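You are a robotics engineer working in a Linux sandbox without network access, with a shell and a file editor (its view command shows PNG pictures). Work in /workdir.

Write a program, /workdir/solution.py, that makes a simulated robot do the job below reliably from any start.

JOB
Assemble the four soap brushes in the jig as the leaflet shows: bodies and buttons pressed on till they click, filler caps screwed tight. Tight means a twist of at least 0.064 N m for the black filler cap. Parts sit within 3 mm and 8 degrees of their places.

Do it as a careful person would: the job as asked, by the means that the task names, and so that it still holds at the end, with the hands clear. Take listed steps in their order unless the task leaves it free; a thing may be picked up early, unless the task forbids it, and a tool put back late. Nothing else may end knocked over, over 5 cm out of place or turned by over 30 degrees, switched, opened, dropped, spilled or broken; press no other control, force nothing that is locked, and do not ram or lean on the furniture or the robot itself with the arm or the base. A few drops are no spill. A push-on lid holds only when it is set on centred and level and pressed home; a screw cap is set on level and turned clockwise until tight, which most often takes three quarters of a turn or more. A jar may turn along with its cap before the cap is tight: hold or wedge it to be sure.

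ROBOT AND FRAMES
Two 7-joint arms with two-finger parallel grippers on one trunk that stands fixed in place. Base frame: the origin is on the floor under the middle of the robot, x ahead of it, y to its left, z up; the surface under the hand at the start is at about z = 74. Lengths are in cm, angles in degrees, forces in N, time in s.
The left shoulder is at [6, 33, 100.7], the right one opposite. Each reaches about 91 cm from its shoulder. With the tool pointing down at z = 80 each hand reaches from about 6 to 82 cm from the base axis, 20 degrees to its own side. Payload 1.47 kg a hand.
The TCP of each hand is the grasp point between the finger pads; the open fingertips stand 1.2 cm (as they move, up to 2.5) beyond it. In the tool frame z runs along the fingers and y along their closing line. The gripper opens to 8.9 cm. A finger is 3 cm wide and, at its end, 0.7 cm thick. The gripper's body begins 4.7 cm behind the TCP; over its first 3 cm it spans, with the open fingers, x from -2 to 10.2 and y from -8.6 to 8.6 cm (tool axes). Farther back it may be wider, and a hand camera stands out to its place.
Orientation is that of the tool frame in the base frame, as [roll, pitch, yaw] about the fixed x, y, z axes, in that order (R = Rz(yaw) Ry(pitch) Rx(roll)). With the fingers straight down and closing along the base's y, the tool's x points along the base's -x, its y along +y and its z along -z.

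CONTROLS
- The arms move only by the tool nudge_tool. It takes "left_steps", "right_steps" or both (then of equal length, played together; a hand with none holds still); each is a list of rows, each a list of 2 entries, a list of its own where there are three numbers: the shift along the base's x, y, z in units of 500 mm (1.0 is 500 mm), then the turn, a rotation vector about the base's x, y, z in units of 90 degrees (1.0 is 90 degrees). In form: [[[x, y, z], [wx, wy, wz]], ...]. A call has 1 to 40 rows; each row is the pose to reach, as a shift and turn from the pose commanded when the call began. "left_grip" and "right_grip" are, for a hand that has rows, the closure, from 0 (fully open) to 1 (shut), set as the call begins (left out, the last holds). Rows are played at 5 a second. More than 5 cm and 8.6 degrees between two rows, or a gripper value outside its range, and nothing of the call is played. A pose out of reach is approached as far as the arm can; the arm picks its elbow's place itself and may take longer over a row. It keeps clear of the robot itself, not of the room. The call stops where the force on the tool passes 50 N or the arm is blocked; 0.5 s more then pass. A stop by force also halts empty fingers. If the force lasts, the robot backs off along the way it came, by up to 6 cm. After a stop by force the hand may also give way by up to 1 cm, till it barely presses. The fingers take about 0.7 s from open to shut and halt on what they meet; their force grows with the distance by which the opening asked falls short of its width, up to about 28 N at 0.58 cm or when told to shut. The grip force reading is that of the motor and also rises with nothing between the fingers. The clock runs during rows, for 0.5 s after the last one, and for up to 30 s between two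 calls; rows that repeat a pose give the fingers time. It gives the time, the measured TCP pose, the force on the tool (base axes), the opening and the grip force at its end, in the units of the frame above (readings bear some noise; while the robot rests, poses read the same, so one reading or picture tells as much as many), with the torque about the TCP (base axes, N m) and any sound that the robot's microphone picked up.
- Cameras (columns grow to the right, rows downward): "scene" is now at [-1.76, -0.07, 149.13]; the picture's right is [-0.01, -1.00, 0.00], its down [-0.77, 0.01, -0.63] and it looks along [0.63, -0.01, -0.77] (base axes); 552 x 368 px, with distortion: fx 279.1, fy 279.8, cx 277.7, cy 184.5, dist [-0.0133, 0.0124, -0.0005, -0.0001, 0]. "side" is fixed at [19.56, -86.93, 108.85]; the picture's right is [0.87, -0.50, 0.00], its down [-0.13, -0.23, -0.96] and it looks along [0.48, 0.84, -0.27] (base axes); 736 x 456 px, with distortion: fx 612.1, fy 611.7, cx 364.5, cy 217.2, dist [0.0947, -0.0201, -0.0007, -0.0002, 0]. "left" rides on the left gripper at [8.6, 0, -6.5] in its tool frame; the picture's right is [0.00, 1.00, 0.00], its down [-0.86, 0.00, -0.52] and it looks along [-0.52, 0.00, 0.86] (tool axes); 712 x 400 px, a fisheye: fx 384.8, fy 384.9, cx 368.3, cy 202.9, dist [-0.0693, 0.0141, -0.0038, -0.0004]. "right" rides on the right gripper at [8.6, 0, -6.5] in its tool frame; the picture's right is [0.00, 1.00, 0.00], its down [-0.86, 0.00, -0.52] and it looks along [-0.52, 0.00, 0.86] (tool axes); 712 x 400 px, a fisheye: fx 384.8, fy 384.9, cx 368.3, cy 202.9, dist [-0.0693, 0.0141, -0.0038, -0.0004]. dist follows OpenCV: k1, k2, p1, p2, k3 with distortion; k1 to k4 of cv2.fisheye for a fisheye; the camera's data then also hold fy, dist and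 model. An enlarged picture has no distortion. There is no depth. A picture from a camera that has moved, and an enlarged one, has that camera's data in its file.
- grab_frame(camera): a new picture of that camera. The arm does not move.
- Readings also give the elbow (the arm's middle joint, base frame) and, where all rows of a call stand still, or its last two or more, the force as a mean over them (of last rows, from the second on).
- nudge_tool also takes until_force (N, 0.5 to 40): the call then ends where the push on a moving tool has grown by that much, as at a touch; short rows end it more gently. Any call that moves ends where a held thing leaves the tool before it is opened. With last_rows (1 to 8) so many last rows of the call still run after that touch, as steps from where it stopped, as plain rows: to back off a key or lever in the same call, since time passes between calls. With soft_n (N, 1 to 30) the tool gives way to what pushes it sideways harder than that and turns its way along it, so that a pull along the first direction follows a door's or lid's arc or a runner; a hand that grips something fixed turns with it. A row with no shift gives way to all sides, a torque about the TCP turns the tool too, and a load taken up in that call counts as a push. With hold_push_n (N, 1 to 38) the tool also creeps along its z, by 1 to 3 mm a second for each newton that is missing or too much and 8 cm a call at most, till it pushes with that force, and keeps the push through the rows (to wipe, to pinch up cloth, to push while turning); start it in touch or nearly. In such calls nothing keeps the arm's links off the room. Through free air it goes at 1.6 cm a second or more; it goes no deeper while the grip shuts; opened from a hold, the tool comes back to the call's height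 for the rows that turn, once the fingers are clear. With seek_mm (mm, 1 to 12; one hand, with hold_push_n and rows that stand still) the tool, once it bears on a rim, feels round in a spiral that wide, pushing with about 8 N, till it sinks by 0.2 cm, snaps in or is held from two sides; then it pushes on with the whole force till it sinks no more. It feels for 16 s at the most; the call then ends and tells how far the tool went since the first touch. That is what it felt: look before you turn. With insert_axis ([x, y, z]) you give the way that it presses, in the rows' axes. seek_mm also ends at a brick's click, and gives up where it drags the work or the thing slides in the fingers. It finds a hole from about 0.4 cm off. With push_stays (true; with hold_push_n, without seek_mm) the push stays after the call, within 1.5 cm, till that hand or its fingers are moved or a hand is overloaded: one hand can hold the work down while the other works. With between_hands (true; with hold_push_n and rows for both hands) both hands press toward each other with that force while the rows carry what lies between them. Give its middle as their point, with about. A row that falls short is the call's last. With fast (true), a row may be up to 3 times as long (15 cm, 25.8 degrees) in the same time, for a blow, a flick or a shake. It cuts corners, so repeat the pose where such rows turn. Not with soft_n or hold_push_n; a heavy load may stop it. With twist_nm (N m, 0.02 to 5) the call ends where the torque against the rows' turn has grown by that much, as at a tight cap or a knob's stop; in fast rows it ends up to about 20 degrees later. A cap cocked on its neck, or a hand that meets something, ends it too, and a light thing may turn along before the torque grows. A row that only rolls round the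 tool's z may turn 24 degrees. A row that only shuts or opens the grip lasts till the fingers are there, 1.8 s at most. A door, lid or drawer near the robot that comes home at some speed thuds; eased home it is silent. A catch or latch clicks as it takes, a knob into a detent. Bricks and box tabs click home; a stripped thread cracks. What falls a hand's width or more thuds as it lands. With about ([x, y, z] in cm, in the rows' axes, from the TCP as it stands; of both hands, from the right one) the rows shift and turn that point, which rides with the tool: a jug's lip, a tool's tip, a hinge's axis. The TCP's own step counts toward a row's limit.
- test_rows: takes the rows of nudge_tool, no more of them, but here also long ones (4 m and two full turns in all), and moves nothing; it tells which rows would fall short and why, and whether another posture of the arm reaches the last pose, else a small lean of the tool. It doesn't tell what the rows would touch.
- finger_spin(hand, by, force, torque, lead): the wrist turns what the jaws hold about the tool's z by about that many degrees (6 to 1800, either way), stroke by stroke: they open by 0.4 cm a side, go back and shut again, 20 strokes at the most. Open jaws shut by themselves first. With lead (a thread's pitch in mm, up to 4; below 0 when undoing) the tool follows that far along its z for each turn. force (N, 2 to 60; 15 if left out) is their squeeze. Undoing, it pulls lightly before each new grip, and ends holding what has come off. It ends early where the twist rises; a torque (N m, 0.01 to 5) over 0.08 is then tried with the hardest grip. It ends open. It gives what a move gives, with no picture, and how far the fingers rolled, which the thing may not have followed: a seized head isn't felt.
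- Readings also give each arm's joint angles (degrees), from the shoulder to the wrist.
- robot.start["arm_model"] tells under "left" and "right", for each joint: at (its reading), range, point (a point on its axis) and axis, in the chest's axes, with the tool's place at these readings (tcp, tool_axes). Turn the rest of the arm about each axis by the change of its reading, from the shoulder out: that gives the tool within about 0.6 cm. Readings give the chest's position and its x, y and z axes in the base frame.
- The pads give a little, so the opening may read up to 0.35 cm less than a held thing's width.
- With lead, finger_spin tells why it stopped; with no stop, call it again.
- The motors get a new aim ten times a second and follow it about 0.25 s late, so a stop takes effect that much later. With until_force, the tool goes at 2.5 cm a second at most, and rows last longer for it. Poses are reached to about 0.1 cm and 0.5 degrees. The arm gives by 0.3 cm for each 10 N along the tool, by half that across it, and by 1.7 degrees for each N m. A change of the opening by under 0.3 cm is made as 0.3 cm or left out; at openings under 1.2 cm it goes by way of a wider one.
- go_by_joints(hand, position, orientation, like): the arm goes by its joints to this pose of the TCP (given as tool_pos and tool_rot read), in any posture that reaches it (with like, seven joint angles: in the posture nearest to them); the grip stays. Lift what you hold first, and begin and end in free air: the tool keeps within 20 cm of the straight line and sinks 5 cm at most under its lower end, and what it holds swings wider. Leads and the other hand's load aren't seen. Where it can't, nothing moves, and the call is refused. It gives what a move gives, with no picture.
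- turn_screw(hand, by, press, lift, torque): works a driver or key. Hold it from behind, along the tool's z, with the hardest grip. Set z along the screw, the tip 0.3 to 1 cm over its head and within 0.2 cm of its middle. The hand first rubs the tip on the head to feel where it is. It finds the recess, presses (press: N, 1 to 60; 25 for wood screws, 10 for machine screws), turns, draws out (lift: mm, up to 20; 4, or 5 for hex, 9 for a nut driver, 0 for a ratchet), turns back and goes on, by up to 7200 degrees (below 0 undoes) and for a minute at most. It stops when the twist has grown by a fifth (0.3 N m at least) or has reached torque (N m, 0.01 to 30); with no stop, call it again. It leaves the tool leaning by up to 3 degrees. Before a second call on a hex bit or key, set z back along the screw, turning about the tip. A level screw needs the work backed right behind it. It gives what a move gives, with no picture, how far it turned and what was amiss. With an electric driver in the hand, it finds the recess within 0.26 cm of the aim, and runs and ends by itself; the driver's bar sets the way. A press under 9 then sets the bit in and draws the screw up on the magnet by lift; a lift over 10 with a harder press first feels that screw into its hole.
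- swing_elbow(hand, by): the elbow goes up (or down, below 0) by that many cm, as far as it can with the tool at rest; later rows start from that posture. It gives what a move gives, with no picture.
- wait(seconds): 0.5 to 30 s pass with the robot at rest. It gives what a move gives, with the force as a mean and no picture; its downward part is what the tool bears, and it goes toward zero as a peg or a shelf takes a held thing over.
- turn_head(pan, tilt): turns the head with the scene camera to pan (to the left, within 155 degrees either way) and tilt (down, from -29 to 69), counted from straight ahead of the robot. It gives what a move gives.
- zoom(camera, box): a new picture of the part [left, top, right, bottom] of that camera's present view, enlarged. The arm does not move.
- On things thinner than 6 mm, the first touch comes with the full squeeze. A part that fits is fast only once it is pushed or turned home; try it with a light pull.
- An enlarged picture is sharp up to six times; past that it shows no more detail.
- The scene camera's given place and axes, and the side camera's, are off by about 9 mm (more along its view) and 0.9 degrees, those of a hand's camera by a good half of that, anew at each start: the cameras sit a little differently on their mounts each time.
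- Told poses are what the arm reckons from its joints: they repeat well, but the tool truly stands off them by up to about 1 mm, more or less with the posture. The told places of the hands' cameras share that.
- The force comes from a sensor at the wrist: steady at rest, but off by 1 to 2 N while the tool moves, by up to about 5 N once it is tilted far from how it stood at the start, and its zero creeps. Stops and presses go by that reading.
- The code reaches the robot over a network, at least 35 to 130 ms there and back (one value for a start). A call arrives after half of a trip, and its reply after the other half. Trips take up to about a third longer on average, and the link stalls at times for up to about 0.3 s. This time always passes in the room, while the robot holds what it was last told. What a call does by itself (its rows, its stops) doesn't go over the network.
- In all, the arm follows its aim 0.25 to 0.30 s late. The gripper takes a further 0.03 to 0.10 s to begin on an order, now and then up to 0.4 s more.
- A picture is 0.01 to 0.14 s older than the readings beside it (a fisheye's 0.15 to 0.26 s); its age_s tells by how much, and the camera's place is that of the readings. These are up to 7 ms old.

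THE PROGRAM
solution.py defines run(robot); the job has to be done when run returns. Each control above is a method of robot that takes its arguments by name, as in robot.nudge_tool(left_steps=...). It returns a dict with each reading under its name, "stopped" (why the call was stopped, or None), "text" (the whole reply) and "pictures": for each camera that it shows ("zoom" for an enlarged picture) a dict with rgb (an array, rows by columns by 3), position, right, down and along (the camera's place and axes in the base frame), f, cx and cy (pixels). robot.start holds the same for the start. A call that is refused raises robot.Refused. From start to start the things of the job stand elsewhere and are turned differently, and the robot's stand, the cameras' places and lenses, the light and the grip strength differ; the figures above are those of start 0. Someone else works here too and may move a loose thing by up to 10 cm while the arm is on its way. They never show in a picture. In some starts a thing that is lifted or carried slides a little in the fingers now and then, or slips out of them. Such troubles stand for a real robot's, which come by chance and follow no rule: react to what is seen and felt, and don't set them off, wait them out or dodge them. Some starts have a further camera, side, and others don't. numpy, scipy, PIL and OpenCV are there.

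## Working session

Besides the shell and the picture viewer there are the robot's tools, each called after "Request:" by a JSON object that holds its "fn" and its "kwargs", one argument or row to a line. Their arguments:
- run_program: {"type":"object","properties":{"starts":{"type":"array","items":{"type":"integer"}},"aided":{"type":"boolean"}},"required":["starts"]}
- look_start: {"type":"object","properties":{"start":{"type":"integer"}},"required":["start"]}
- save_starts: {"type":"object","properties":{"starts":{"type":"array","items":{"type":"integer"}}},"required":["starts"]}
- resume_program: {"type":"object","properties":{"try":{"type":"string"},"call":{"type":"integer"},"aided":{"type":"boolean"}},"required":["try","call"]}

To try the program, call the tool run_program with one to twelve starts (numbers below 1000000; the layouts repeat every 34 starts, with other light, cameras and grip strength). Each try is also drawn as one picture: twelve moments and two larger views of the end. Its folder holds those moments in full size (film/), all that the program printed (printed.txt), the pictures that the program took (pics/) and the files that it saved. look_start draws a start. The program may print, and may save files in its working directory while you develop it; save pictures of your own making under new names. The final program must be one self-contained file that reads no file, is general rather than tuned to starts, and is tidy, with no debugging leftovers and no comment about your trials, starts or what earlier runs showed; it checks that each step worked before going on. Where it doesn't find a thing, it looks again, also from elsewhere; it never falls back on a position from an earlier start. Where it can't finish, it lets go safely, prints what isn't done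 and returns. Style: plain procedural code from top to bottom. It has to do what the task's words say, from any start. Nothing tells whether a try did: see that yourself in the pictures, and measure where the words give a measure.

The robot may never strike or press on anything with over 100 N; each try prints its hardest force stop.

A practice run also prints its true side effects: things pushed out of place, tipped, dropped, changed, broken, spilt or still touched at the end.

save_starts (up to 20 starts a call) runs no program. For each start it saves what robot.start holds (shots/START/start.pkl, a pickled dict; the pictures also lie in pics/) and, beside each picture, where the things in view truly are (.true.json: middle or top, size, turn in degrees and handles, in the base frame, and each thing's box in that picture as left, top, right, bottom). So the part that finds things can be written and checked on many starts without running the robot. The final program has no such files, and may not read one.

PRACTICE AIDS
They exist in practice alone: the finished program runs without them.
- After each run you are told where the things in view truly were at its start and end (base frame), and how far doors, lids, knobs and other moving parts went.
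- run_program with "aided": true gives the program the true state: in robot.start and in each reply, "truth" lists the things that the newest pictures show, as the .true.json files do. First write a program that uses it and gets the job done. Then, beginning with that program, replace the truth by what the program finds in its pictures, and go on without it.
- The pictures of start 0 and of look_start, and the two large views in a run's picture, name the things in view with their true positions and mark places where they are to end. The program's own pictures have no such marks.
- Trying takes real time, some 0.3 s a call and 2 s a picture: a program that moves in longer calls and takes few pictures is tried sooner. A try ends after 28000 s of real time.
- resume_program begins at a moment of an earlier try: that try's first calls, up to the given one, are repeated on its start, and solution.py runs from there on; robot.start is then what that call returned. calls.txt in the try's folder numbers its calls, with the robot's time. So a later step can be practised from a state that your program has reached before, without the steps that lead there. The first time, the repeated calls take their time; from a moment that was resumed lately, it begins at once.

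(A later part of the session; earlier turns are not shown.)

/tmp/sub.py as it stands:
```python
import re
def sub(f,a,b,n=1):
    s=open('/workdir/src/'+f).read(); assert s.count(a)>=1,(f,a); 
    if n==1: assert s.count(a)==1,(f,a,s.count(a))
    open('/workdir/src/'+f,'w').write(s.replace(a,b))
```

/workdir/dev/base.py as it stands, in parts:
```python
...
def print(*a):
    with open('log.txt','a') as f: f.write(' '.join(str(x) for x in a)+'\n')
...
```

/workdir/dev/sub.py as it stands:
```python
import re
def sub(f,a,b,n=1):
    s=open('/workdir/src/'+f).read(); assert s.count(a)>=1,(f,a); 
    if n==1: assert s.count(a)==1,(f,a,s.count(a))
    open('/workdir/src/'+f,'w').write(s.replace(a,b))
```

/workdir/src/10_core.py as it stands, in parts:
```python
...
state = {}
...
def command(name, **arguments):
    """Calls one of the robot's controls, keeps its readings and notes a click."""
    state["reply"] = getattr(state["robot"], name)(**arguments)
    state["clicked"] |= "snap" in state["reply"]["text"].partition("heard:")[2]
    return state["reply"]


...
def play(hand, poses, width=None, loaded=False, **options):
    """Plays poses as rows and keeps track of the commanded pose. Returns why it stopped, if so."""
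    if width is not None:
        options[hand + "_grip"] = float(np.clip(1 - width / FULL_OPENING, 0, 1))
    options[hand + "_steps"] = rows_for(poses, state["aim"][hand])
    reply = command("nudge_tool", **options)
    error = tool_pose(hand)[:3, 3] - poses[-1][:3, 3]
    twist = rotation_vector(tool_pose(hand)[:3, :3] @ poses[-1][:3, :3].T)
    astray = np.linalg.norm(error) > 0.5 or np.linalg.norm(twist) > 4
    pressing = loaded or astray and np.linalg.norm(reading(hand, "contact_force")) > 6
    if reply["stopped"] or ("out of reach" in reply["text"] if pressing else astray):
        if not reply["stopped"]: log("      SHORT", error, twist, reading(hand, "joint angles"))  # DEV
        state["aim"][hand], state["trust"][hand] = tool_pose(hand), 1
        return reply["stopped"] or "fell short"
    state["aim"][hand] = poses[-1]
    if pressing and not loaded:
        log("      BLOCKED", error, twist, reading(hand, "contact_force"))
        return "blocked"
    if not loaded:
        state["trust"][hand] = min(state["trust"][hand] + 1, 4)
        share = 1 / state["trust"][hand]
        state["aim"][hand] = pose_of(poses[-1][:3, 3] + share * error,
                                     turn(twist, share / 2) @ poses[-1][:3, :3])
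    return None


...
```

```bash
sed -n 1430,1954p /tmp/clean.py
```

```text
    return felt - state["zero"] @ tool_pose(hand)[:3, :3].T


def holding(plan):
    return abs(reading(plan["hand"], "width") - plan["width"]) < 0.4


def find_again(part, slack=None):
    """Looks for a part that is not where it was thought to be: first close by, then with the head."""
    part.update(measured=False, placed=False, score=2.0)
    if not (slack and locate(part, slack)):
        state["lost"].append(dict(part))
        survey()


def lose(plan):
    """Goes after a part that has left the fingers."""
    hand, part = plan["hand"], plan["part"]
    place = carried(tool_pose(hand) @ part["grasp"], MIDDLE[part["kind"]])
    part.update(new_part(part["kind"], part["colour"], place))
    let_go(hand, plan["opening"])
    find_again(part)


def grip(plan):
    """Shuts the fingers on a part, after checking from just above that it is still there. Returns if it is held."""
    hand, part = plan["hand"], plan["part"]
    if travel(hand, lifted(plan["pick"], HOVER), width=plan["opening"] + 1, settle=2):
        part["failed"].append((hand, plan["pick"]))
        return False
    model = model_of(part["kind"], part["colour"])
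    view = picture_of(hand, (model, part["pose"]))
    pose, share = fit_near(view, model, part["pose"], (0.5, 0.5, 0), (0.15, 0.3, 0.02, 0.3, 0.3, 2),
                           level_axes(plan["pick"]))
    if share < 0.5:
        before = middle_of(part)
        find_again(part)
        if np.linalg.norm(middle_of(part) - before) < 0.3:
            part["failed"].append((hand, plan["pick"]))
        return False
    goal = pose @ inverse(part["pose"]) @ plan["pick"]
    part["failed"].append((hand, goal))
    move(hand, lifted(goal, HOVER - 0.5), width=plan["opening"], settle=1)
    tare(hand)
    blocked = play(hand, between(hand, state["aim"][hand], goal, step=0.5) + [goal], until_force=6)
    if not blocked or tool_pose(hand)[2, 3] < goal[2, 3] + 0.1:
        grasp = inverse(tool_pose(hand)) @ goal @ inverse(plan["hold"])
        part["grasp"] = shifted(grasp, [0, -carried(grasp, plan["point"])[1], 0])
        set_width(hand, 0)
        if holding(plan):
            return True
    let_go(hand, plan["opening"])
    find_again(part, 1.7)
    return False


def carry(plan, goal):
    """Takes the held part to a pose of the tool. Returns whether it got there."""
    for _ in range(2):
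        stopped = holding(plan) and travel(plan["hand"], goal, load=plan["part"], settle=2)
        if stopped != "fell short":
            break
    return not stopped and holding(plan)


def descend(hand, goal):
    """Goes down to a pose unless it touches something on the way. Returns why it stopped, if it did."""
    return play(hand, between(hand, state["aim"][hand], goal, step=0.5) + [goal] * 2, until_force=8)


def push(hand, force, lowest):
    """Goes down till it pushes with a force, hears a click, meets a knock or is at the lowest height.

    A light push gives way sideways; a firm one keeps its line, although the arm bends under it.
    """
    line, steady = tool_pose(hand)[:2, 3], 0
    for _ in range(40):
        felt, place = load_on(hand)[0], tool_pose(hand)[:3, 3]
        side = 0.012 * felt[:2] * ramp(np.linalg.norm(felt[:2]), 0.5, 1.0) + 0.7 * (force > 10) * (line - place[:2])
        steady = steady + 1 if felt[2] > force - 1.5 else 0
        patience = 0 if force > 10 or felt[2] > force + 6 or side @ side < 2e-4 else 3
        if state["clicked"] or place[2] < lowest + 0.03 or steady > patience:
            break
        down = min(np.clip((force - felt[2]) / 22, 0, 0.25), place[2] - lowest + 0.05)
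        if play(hand, [shifted(state["aim"][hand], [*side, -down])], loaded=True):
            break


def unload(hand):
    """Commands the pose that the arm is bent to, so that it stops pushing."""
    play(hand, [pose_of(tool_pose(hand)[:3, 3], state["aim"][hand][:3, :3])], loaded=True)


def let_go(hand, opening):
    """Takes the load off, opens the fingers and lifts them clear."""
    unload(hand)
    set_width(hand, opening)
    move(hand, lifted(state["aim"][hand], HOVER), step=1.5, settle=2)


def withdraw(hand, opening):
    """Opens a hand, draws it back along its fingers and parks it."""
    set_width(hand, opening)
    move(hand, state["aim"][hand] @ pose_of([0, 0, -8]), step=2)
    state["busy"] = hand
    park()


def hand_over(plan):
    """Stands a body that is held upside down on end in the air, and lets the other hand take it from its top."""
    hand, part = plan["hand"], plan["part"]
    other, side = ("right", -1) if hand == "left" else ("left", 1)
    upper = np.sign(plan["hold"][0, 0])
    axes = np.column_stack([upper * UP, np.cross([0, side, 0], upper * UP), [0, side, 0]])
    middle = np.array([carried(state["bench"], [-15, 0, 0])[0], 0, TABLE_Z + 13])
    if not carry(plan, pose_of(middle - axes @ MIDDLE["body"], axes) @ inverse(part["grasp"])):
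        return
    point, width = ((0, 0, 1.2), 3.4) if plan["point"][0] > 5 else ((10.6, 0, 1.2), 3.0)
    rotation = tool_rotation(90 - 90 * upper, -20)
    hold = pose_of(point - rotation[:, 2] * (fingertip(width) - 0.5), rotation)
    goal = tool_pose(hand) @ part["grasp"] @ hold
    swing_to(other, READY[other])
    blocked = move(other, goal @ pose_of([0, 0, -12]), goal @ pose_of([0, 0, -4]), width=width + 2.5, settle=2)
    if not blocked and holding(plan):
        blocked = play(other, between(other, state["aim"][other], goal, step=0.6) + [goal], until_force=6)
        set_width(other, width + 2.5 if blocked else 0)
    taken_over = dict(plan, hand=other, hold=hold, point=np.array(point), width=width, opening=width + 2.5)
    if holding(taken_over):
        part["grasp"], hand, other = inverse(hold), other, hand
        plan.update(taken_over)
    withdraw(other, 6.0)
    state["busy"] = hand


def set_down(plan):
    """Puts the held part on a free place of the table and measures how it has come to lie."""
    hand, part = plan["hand"], plan["part"]
    goal, cost = resting_place(hand, part, inverse(part["grasp"]), plan["width"], plan["seat costs"])
    if not (np.isfinite(cost) and carry(plan, shifted(goal, 0.6 * UP))):
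        goal = plan["pick"]
        carry(plan, shifted(goal, 0.6 * UP))
    if not holding(plan):
        return lose(plan)
    tare(hand)
    push(hand, 3, goal[2, 3] - 0.4)
    part.update(pose=tool_pose(hand) @ part["grasp"], relays=part["relays"] + 1, failed=[])
    let_go(hand, plan["width"] + (FINGER_GAP if abs(goal[2, 1]) > 0.3 else 2.5))
    find_again(part, 3)


# ---------------------------------------------------------------- freeing a part that no grip fits

LANE_PITCH, LANE_END = 6.6, -2.2


def strokes_for(part):
    """Ways to draw a part toward the robot with the shut fingertips, each as cost, hand and lowest poses.

    In the jig the fingers keep to the lane between two stations. They start behind the part or on top of it.
    """
    bench, heights, strokes = state["bench"], obstacles(part)[0], []
    corners = carried(inverse(bench), np.vstack(blocks_of(part)))
    rear = corners[:, 0].max()
    corners = corners[corners[:, 0] > rear - 2.5]
    side, top = corners[:, 1].mean(), corners[:, 2].max()
    in_jig = abs(side) < PLATE[:, 1].max() and PLATE[:, 0].min() < rear < PLATE[:, 0].max()
    lanes = [LANE_PITCH * round(side / LANE_PITCH)] if in_jig else side + np.arange(-1.5, 1.6, 0.3)
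    last = min(LANE_END, rear - 1.2) if in_jig and part["kind"] in ROUND else max(rear - 2.5, -25)
    spans = [(rear + 2, last, 0)] + [(rear - back, max(rear - back - 3.5, -25), 3 + back) for back in (1, 1.5, 2, 2.5)]
    points = np.vstack([finger_points(0, 0) * [0.9 if in_jig else 1, 1, 1], hand_points(0)])
    for yaw in (0, 90, 180, 270) if part["kind"] == "body" else (90, 270):
        for lean in (0, 10, 20):
            rotation = turn("y", -lean) @ tool_rotation(yaw)
            tool = pose_of(-rotation[:, 2] * fingertip(0), rotation)
            for lane in lanes:
                for first, last, cost in spans:
                    poses = np.array([bench @ shifted(tool, [x, lane, 0]) for x in np.arange(first, last - 0.15, -0.3)])
                    if len(poses) > 5 and abs(lane - side) < 1.9:
                        floor = np.maximum.accumulate(0.05 - clearance(poses, points, heights))
                        poses[:, 2, 3] += floor[np.minimum(np.arange(len(floor)) + 1, len(floor) - 1)]
                        bite = top - floor[-1] - carried(tool, points)[:, 2].min()
                        cost += abs(lane - side) + 2 * ramp(bite, 1, 0) if bite > 0.03 else np.inf
                        strokes += [(cost + strain(hand, poses).max(), hand,
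                                     state["jig"][hand] @ inverse(bench) @ poses) for hand in HANDS]
    return [stroke for stroke in strokes if np.isfinite(stroke[0])]


def drag(hand, stroke):
    """Follows a stroke with a light touch, giving way sideways and rising over what holds the fingers back."""
    axes, index, aside = state["bench"][:3, :3], 0, 0.0
    for _ in range(len(stroke) + 8):
        felt = load_on(hand)[0] @ axes
        held = felt[0] > 5
        index, aside = index + (not held), aside + 0.012 * felt[1] * ramp(abs(felt[1]), 0.5, 1)
        if index == len(stroke):
            break
        height = state["aim"][hand][2, 3] + (0.15 if held else np.clip((felt[2] - 3) / 25, -0.15, 0.2))
        if play(hand, [shifted(stroke[index], axes @ [0, aside, max(height - stroke[index][2, 3], 0)])], loaded=True):
            break


def rake(part):
    """Draws a part toward the robot and finds it again. Returns whether there was a way to try that."""
    _, hand, stroke = min(strokes_for(part), key=lambda stroke: stroke[0], default=(None, None, None))
    if hand is None or travel(hand, shifted(stroke[0], 5.5 * UP), width=0, settle=2):
        return False
    tare(hand)
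    top = np.vstack(blocks_of(part))[:, 2].max() + fingertip(0)
    if not descend(hand, shifted(stroke[0], UP * np.clip(top + 0.5 - stroke[0][2, 3], 0.5, 5))):
        push(hand, 3, stroke[0][2, 3])
        drag(hand, stroke)
    unload(hand)
    way = (tool_pose(hand) - stroke[0])[:3, 3] * [1, 1, 0]
    move(hand, shifted(state["aim"][hand], 5.5 * UP), step=1)
    state["lost"].append(dict(part))
    part.update(pose=shifted(part["pose"], 0.8 * way), failed=[])
    find_again(part, 4)
    return True


# ---------------------------------------------------------------- putting a part on its seat
# Heights above the seat: a part clears the jig at ENTRY, and below CAUGHT it cannot be resting on a rim.

ENTRY = {"pad": 1.35, "body": 1.4, "plunger": 1.9, "button": 1.2, "cap": 1.1}
CAUGHT = {"pad": 0.3, "body": 0.25, "plunger": 1.42, "button": 0.45, "cap": 0.72}
PECKS = [(0, 0), (0.16, 0), (-0.16, 0), (0, 0.14), (0, -0.14), (0.32, 0), (-0.32, 0)]
PITCH, THREAD = 0.3, 720
TIGHT = 0.15


def support_of(kind, station):
    """The kind and the model of what a part is set on."""
    colour = state["colours"][station]
    if kind == "body":
        return "pad", model_of("pad", colour)
    if kind == "button":
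        return "plunger", model_of("plunger", "white", above=1.7)
    return "body", model_of("body", colour, xs=(-9, 4) if kind == "plunger" else (7.5, 99), above=1.5)


def sight_seat(plan, station):
    """Looks at the held part and its seat together. Corrects the grasp and returns the seat, or None."""
    hand, part, kind = plan["hand"], plan["part"], plan["part"]["kind"]
    seat = seat_of(hand, kind, station)
    spin = seat_options(hand, part, seat, plan["hold"][None], np.array([plan["width"]]))[0][0]
    goal = seat @ spin @ inverse(part["grasp"])
    axes = level_axes(goal)
    side = np.sign((SHOULDER[hand] - goal[:3, 3]) @ axes[:, 1])
    if not carry(plan, shifted(goal, axes @ ([-2, 5.5 * side, 4.2] if kind == "body" else [-4, 0, 3.0]))):
        return None
    tool = tool_pose(hand)
    things = [(model_of(kind, part["colour"]), tool @ part["grasp"])]
    if kind != "pad":
        below, support = support_of(kind, station)
        things.append((support, seat_of(hand, below, station)))
    view = picture_of(hand, *things)

    pose, share = fit_near(view, *things[0], (0.3, 0, 0.7), (0.07, 0.03, 0.2, 0.5, 5, 0.7), axes, range(-16, 17, 8))
    if share < 0.55:
        wider = fit_near(view, *things[0], (0.8, 0, 0.9), (0.5, 0.1, 0.5, 3, 20, 6), axes, range(-40, 41, 8))
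        pose, share = wider if wider[1] > share + 0.15 else (pose, share)
    if share > 0.35:
        part["grasp"] = inverse(tool) @ pose
    if kind != "pad":
        pose, share = fit_near(view, *things[1], (0.6, 0.6, 0), (0.3, 0.3, 0.01, 0.1, 0.1, 1), axes)
        if share > 0.4:
            seat = pose_of(carried(pose @ inverse(things[1][1]), seat[:3, 3]), seat[:3, :3])
    return seat @ spin


def set_on(plan, station):
    """Lowers the held part till its seat has caught it, trying places close by. Returns the seat, or None."""
    hand, part, kind = plan["hand"], plan["part"], plan["part"]["kind"]
    for pecks in (PECKS[:1], PECKS[:5], PECKS):
        seat = sight_seat(plan, station)
        if seat is None:
            return None
        goal = seat @ inverse(part["grasp"])
        for peck in pecks:
            above = shifted(goal, level_axes(goal) @ [*peck, ENTRY[kind]])
            over = shifted(above, UP * max(0, tool_pose(hand)[2, 3] - above[2, 3]))
            if move(hand, over, step=2) or descend(hand, above) or not holding(plan):
                break
            tare(hand)
            for force in (4.5, 10) if kind == "plunger" else (4.5,):
                push(hand, force, goal[2, 3] + (0.9 if kind == "plunger" else -0.3))
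                height = tool_pose(hand)[2, 3] - goal[2, 3]
                if height < CAUGHT[kind]:
                    return shifted(seat, [*(tool_pose(hand) @ part["grasp"] - seat)[:2, 3], 0])
            move(hand, above)
    return None


def on_seat(part, station):
    """Whether a part's pose has it caught by its seat in a station."""
    kind = part["kind"]
    offset = inverse(seat_of(None, kind, station)) @ part["pose"]
    askew = {"pad": abs(wrap(2 * heading(offset[:3, 0]))) / 2, "body": abs(heading(offset[:3, 0]))}.get(kind, 0)
    return (np.linalg.norm(offset[:2, 3]) < 0.55 and -0.5 < offset[2, 3] < CAUGHT[kind] + 0.15
            and angle_between(offset[:3, 2], UP) < 8 and askew < 6)


def on_thread(part, station):
    """Whether a part is a cap that has gone down its neck, so that lifting it would lift the brush."""
    low = part["pose"][2, 3] < seat_of(None, "cap", station)[2, 3] + 0.3
    return part["kind"] == "cap" and on_seat(part, station) and (low or state["turned"][station] > 0)


def check_seat(hand, part, station):
    """Measures a part that has just been let go on its seat, and goes after it if it is not there."""
    kind, expected = part["kind"], part["pose"]
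    model = model_of(kind, part["colour"], above=1.7 if kind == "plunger" else -1)
    for first in (True, False):
        radius, distance = LOOKS[kind]
        view = picture_of(hand, (model, expected)) if first else look(hand, middle_of(part), radius + 1, distance)
        if view:
            part["pose"], share = fit_near(view, model, expected, (0.3, 0.3, 0.7), (0.1, 0.2, 0.5, 3, 3, 3),
                                           level_axes(tool_pose(hand)))
            if share > 0.5 and on_seat(part, station):
                return
    find_again(part, 3)


def press_home(part, station):
    """Presses a part that is on its seat with the shut fingertips. Returns whether it is then fast."""
    kind = part["kind"]
    top = [0.8, 0, 2.0] if kind == "body" else [0, 0, np.vstack(BLOCKS[kind])[:, 2].max()]
    options = []
    for hand in HANDS:
        seat = seat_of(hand, kind, station)
        point = np.array([*carried(part["pose"], top)[:2], carried(seat, top)[2]])
        for tilt in (0, 10):
            rotations = [tool_rotation(yaw, tilt) for yaw in range(0, 360, 15)]
            poses = np.array([pose_of(point - rotation[:, 2] * fingertip(0), rotation) for rotation in rotations])
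            costs = strain(hand, poses) + tilt + 2 * (hand != state["busy"])
            options.append((costs.min(), hand, poses[costs.argmin()], max(0, part["pose"][2, 3] - seat[2, 3])))
    _, hand, goal, proud = min(options, key=lambda option: option[0])
    part["presses"] += 1
    if travel(hand, shifted(goal, UP * (proud + 1.5)), width=0.25):
        return False
    move(hand, shifted(goal, UP * (proud + 0.4)), settle=1)
    tare(hand)
    for force in (22, 32, 42):
        push(hand, force, goal[2, 3] - 0.5)
        height = tool_pose(hand)[2, 3] - goal[2, 3]
        bottomed = kind == "plunger" and abs(height) < 0.25 and load_on(hand)[0, 2] > 15
        if state["clicked"] or bottomed and height < 0.05:
            break
    unload(hand)
    move(hand, shifted(goal, UP * HOVER), width=3.5, step=1.5, settle=2)
    if bottomed or state["clicked"]:
        return True
    check_seat(hand, part, station)
    return False


def turned_about(pose, centre, angle):
    return pose_of(centre, turn("z", angle)) @ pose_of(-centre) @ pose


def twist_on(plan):
    """The torque with which the held cap resists being turned clockwise, in N m."""
    force, torque = load_on(plan["hand"])
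    lever = tool_pose(plan["hand"])[:3, :3] @ plan["part"]["grasp"][:3, 3] / 100
    return (torque - np.cross(lever, force))[2]


def swing_round(plan, angle, shift, **options):
    """Turns the hand clockwise about the cap's axis while shifting it. Returns how far it turned."""
    hand, start = plan["hand"], state["aim"][plan["hand"]]
    centre, before = carried(start, plan["part"]["grasp"][:3, 3]), lean_and_yaw(tool_pose(hand))[1]
    play(hand, [shifted(turned_about(start, centre, -angle * share), shift * share)
                for share in np.linspace(0, 1, int(abs(angle) / 6.5) + 2)[1:]], **options)
    return wrap(before - lean_and_yaw(tool_pose(hand))[1])


def turn_cap(plan, station, angle, **options):
    """Turns the held cap along its thread: clockwise with a light push, else without. Returns how far it turned."""
    felt = load_on(plan["hand"])[0]
    rise = np.clip((felt[2] - 3) / 40, -0.2 if angle > 0 else 0, 0.1) - PITCH * angle / 360
    angle = swing_round(plan, angle, np.array([*(0.01 * felt[:2]), rise]), loaded=True, **options)
    state["turned"][station] += angle
    return angle


def sunk(station):
    """How far a station's cap has gone down its thread."""
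    return PITCH * np.clip(state["turned"][station], 0, THREAD) / 360


def regrip(plan, angle, centre):
    """Opens the fingers, turns them clockwise round the cap and shuts them on it where it should now be."""
    hand = plan["hand"]
    unload(hand)
    set_width(hand, plan["width"] + FINGER_GAP)
    swing_round(plan, angle, centre - carried(state["aim"][hand], plan["part"]["grasp"][:3, 3]))
    tare(hand)
    set_width(hand, 0)


def unscrew(plan, station, swing):
    """Turns the held cap back till it is off its thread. The swing is how far the hand is into its stroke."""
    state["turned"][station] = min(state["turned"][station], THREAD) + 150
    for _ in range(40):
        if not holding(plan) or state["turned"][station] <= 0:
            break
        if swing < 4:
            regrip(plan, STROKE - swing, carried(tool_pose(plan["hand"]), plan["part"]["grasp"][:3, 3]))
            swing = STROKE
        else:
            swing += turn_cap(plan, station, -min(STROKE / 2, swing))


def screw_on(plan, station):
    """Screws the held cap on, stroke by stroke. Returns whether it is tight; if it isn't, it is undone.

    The twist that it takes to run the cap down its thread doesn't count toward its tightness.
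    """
    top = carried(tool_pose(plan["hand"]), plan["part"]["grasp"][:3, 3]) + sunk(station) * UP
    swing, careful, twists = 0.0, 0, []
    for _ in range(120):
        turned, twists = state["turned"][station], twists + [twist_on(plan)]
        running = np.clip(np.median(twists[:20]), 0, 0.1) if turned < THREAD + 30 else 0
        tight = holding(plan) and twists[-1] >= TIGHT + running
        if tight or not holding(plan) or turned > 1.5 * THREAD:
            break
        if swing > STROKE - 4:
            regrip(plan, -swing, top - sunk(station) * UP)
            swing = 0.0
        elif careful or abs(turned - THREAD) < 27:
            swing, careful = swing + turn_cap(plan, station, 2.5), max(careful - 1, 0)
        else:
            swing += turn_cap(plan, station, min(STROKE / 2, STROKE - swing), twist_nm=0.06)
            careful = 9 if state["reply"]["stopped"] else 0
    if tight and state["turned"][station] > 0.85 * THREAD:
        return True
    unscrew(plan, station, swing)
    return False


# ---------------------------------------------------------------- the job

def bring(plan, station):
    """Takes a part to its seat, or to a resting place on the way. Returns whether it is then fast on its seat."""
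    hand, part, kind = plan["hand"], plan["part"], plan["part"]["kind"]
    started = on_thread(part, station)
    if started:
        spin = seat_options(hand, part, part["pose"], plan["hold"][None], np.array([plan["width"]]))[0][0]
        plan["pick"] = part["pose"] @ spin @ plan["hold"]
    if not grip(plan):
        return False
    if started:
        seat = pose_of([*part["pose"][:2, 3], seat_of(hand, kind, station)[2, 3]])
        state["turned"][station] = state["turned"][station] if state["turned"][station] > 0 else THREAD
    else:
        move(hand, lifted(state["aim"][hand], 1.5), step=1)
        if can_hand_over(kind, plan["hold"], plan["point"]):
            hand_over(plan)
        seat = set_on(plan, station) if plan["direct"] else None
        state["turned"][station] = 0.0
    if seat is None:
        (set_down if holding(plan) else lose)(plan)
        return False
    home = (seat @ inverse(part["grasp"]))[2, 3]
    tight = kind == "cap" and screw_on(plan, station)
    if kind not in ("pad", "cap") and plan["point"][0] == 0:
        push(hand, 20, home + (0.6 if kind == "plunger" else -0.3))
    part.update(pose=shifted(seat, UP * max(0, tool_pose(hand)[2, 3] - home)), presses=0)
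    let_go(hand, plan["width"] + FINGER_GAP)
    check_seat(hand, part, station)
    return tight or state["clicked"]


def fit_part(kind, station):
    """Brings one part to its place in a station and makes it fast. Returns whether that worked."""
    colour, dead_ends = ROUND.get(kind, state["colours"][station]), 0
    for _ in range(16):
        state["clicked"] = False
        if not loose(kind, colour):
            search(kind, colour)
        parts = loose(kind, colour)
        seated = [part for part in parts if on_seat(part, station)]
        pressing = seated and kind != "cap" and (seated[0]["presses"] < 2 or kind == "plunger")
        plan = plan_for(parts, station) if parts and not pressing else None
        if pressing:
            part, fast = seated[0], kind == "pad" or press_home(seated[0], station)
        elif plan:
            part, fast = plan["part"], bring(plan, station)
        else:
            dead_ends, fast = dead_ends + 1, False
            if dead_ends > 5:
                break
            parts.sort(key=lambda part: np.linalg.norm(middle_of(part) - seat_of(None, kind, station)[:3, 3]))
            if not any(rake(part) for part in parts):
                dead_ends += 2
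                for part in parts:
                    part.update(measured=False, score=2.0)
        if fast:
            part.update(placed=True, measured=True, pose=seat_of(None, kind, station))
            state["parts"] = [other for other in state["parts"] if other is not part] + [part]
            return True
    return False


def way_to_jig(kind, station):
    """How far the nearest part for a station lies from the jig. Near parts go first, being in the way of far ones."""
    parts = loose(kind, ROUND.get(kind, state["colours"][station]))
    return min((np.linalg.norm(middle_of(part) - state["bench"][:3, 3]) for part in parts), default=np.inf)


def run(robot):
    if not prepare(robot):
        print("Nothing is done: the jig and its labels were not found.")
        return
    stations = list(range(4))
    for kind in KINDS:
        survey()
        waiting = sorted(stations, key=lambda station: way_to_jig(kind, station))
        for _ in range(2):
            waiting = [station for station in waiting if not fit_part(kind, station)]
        for station in waiting:
            print(f"Not done: the {state['colours'][station]} brush, from its {kind} on.")
            stations.remove(station)
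    park()
```

```bash
cd /workdir; python - <<'P'
exec(open('/workdir/dev/sub.py').read())
sub('10_core.py','''    reply = command("nudge_tool", **options)
''','''    try:
        reply = command("nudge_tool", **options)
    except state["robot"].Refused:
        return "refused"
''')
P
grep -n -A26 '^def play' src/10_core.py; dev/final.sh; python -c "import solution; print('ok')"; grep -nE 'log\(|DEV|truth|open\(|pickle|imwrite' solution.py; md5sum solution.py; cp solution.py dev/solution_final_026.py
```

```text
121:def play(hand, poses, width=None, loaded=False, **options):
122-    """Plays poses as rows and keeps track of the commanded pose. Returns why it stopped, if so."""
123-    if width is not None:
124-        options[hand + "_grip"] = float(np.clip(1 - width / FULL_OPENING, 0, 1))
125-    options[hand + "_steps"] = rows_for(poses, state["aim"][hand])
126-    try:
127-        reply = command("nudge_tool", **options)
128-    except state["robot"].Refused:
129-        return "refused"
130-    error = tool_pose(hand)[:3, 3] - poses[-1][:3, 3]
131-    twist = rotation_vector(tool_pose(hand)[:3, :3] @ poses[-1][:3, :3].T)
132-    astray = np.linalg.norm(error) > 0.5 or np.linalg.norm(twist) > 4
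133-    pressing = loaded or astray and np.linalg.norm(reading(hand, "contact_force")) > 6
134-    if reply["stopped"] or ("out of reach" in reply["text"] if pressing else astray):
135-        if not reply["stopped"]: log("      SHORT", error, twist, reading(hand, "joint angles"))  # DEV
136-        state["aim"][hand], state["trust"][hand] = tool_pose(hand), 1
137-        return reply["stopped"] or "fell short"
138-    state["aim"][hand] = poses[-1]
139-    if pressing and not loaded:
140-        log("      BLOCKED", error, twist, reading(hand, "contact_force"))
141-        return "blocked"
142-    if not loaded:
143-        state["trust"][hand] = min(state["trust"][hand] + 1, 4)
144-        share = 1 / state["trust"][hand]
145-        state["aim"][hand] = pose_of(poses[-1][:3, 3] + share * error,
146-                                     turn(twist, share / 2) @ poses[-1][:3, :3])
147-    return None
unused top: []
1957 lines; long: []
ok
321:    logs = np.log(image + 12)
338:        tint, level = tint_of(image) @ label_tints(), np.log(image.mean(-1) + 12)
744:        logs = np.log(blur(view["image"], max(0.012 * magnification(view, point), 0.8)) + 20)
995:    logs = np.log(blur(from_above(take("scene", grid.reshape(-1, 3)), grid), 1.5) + 12)
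bfdbc2ef6af4566b9666890d2bb0c490  solution.py
```

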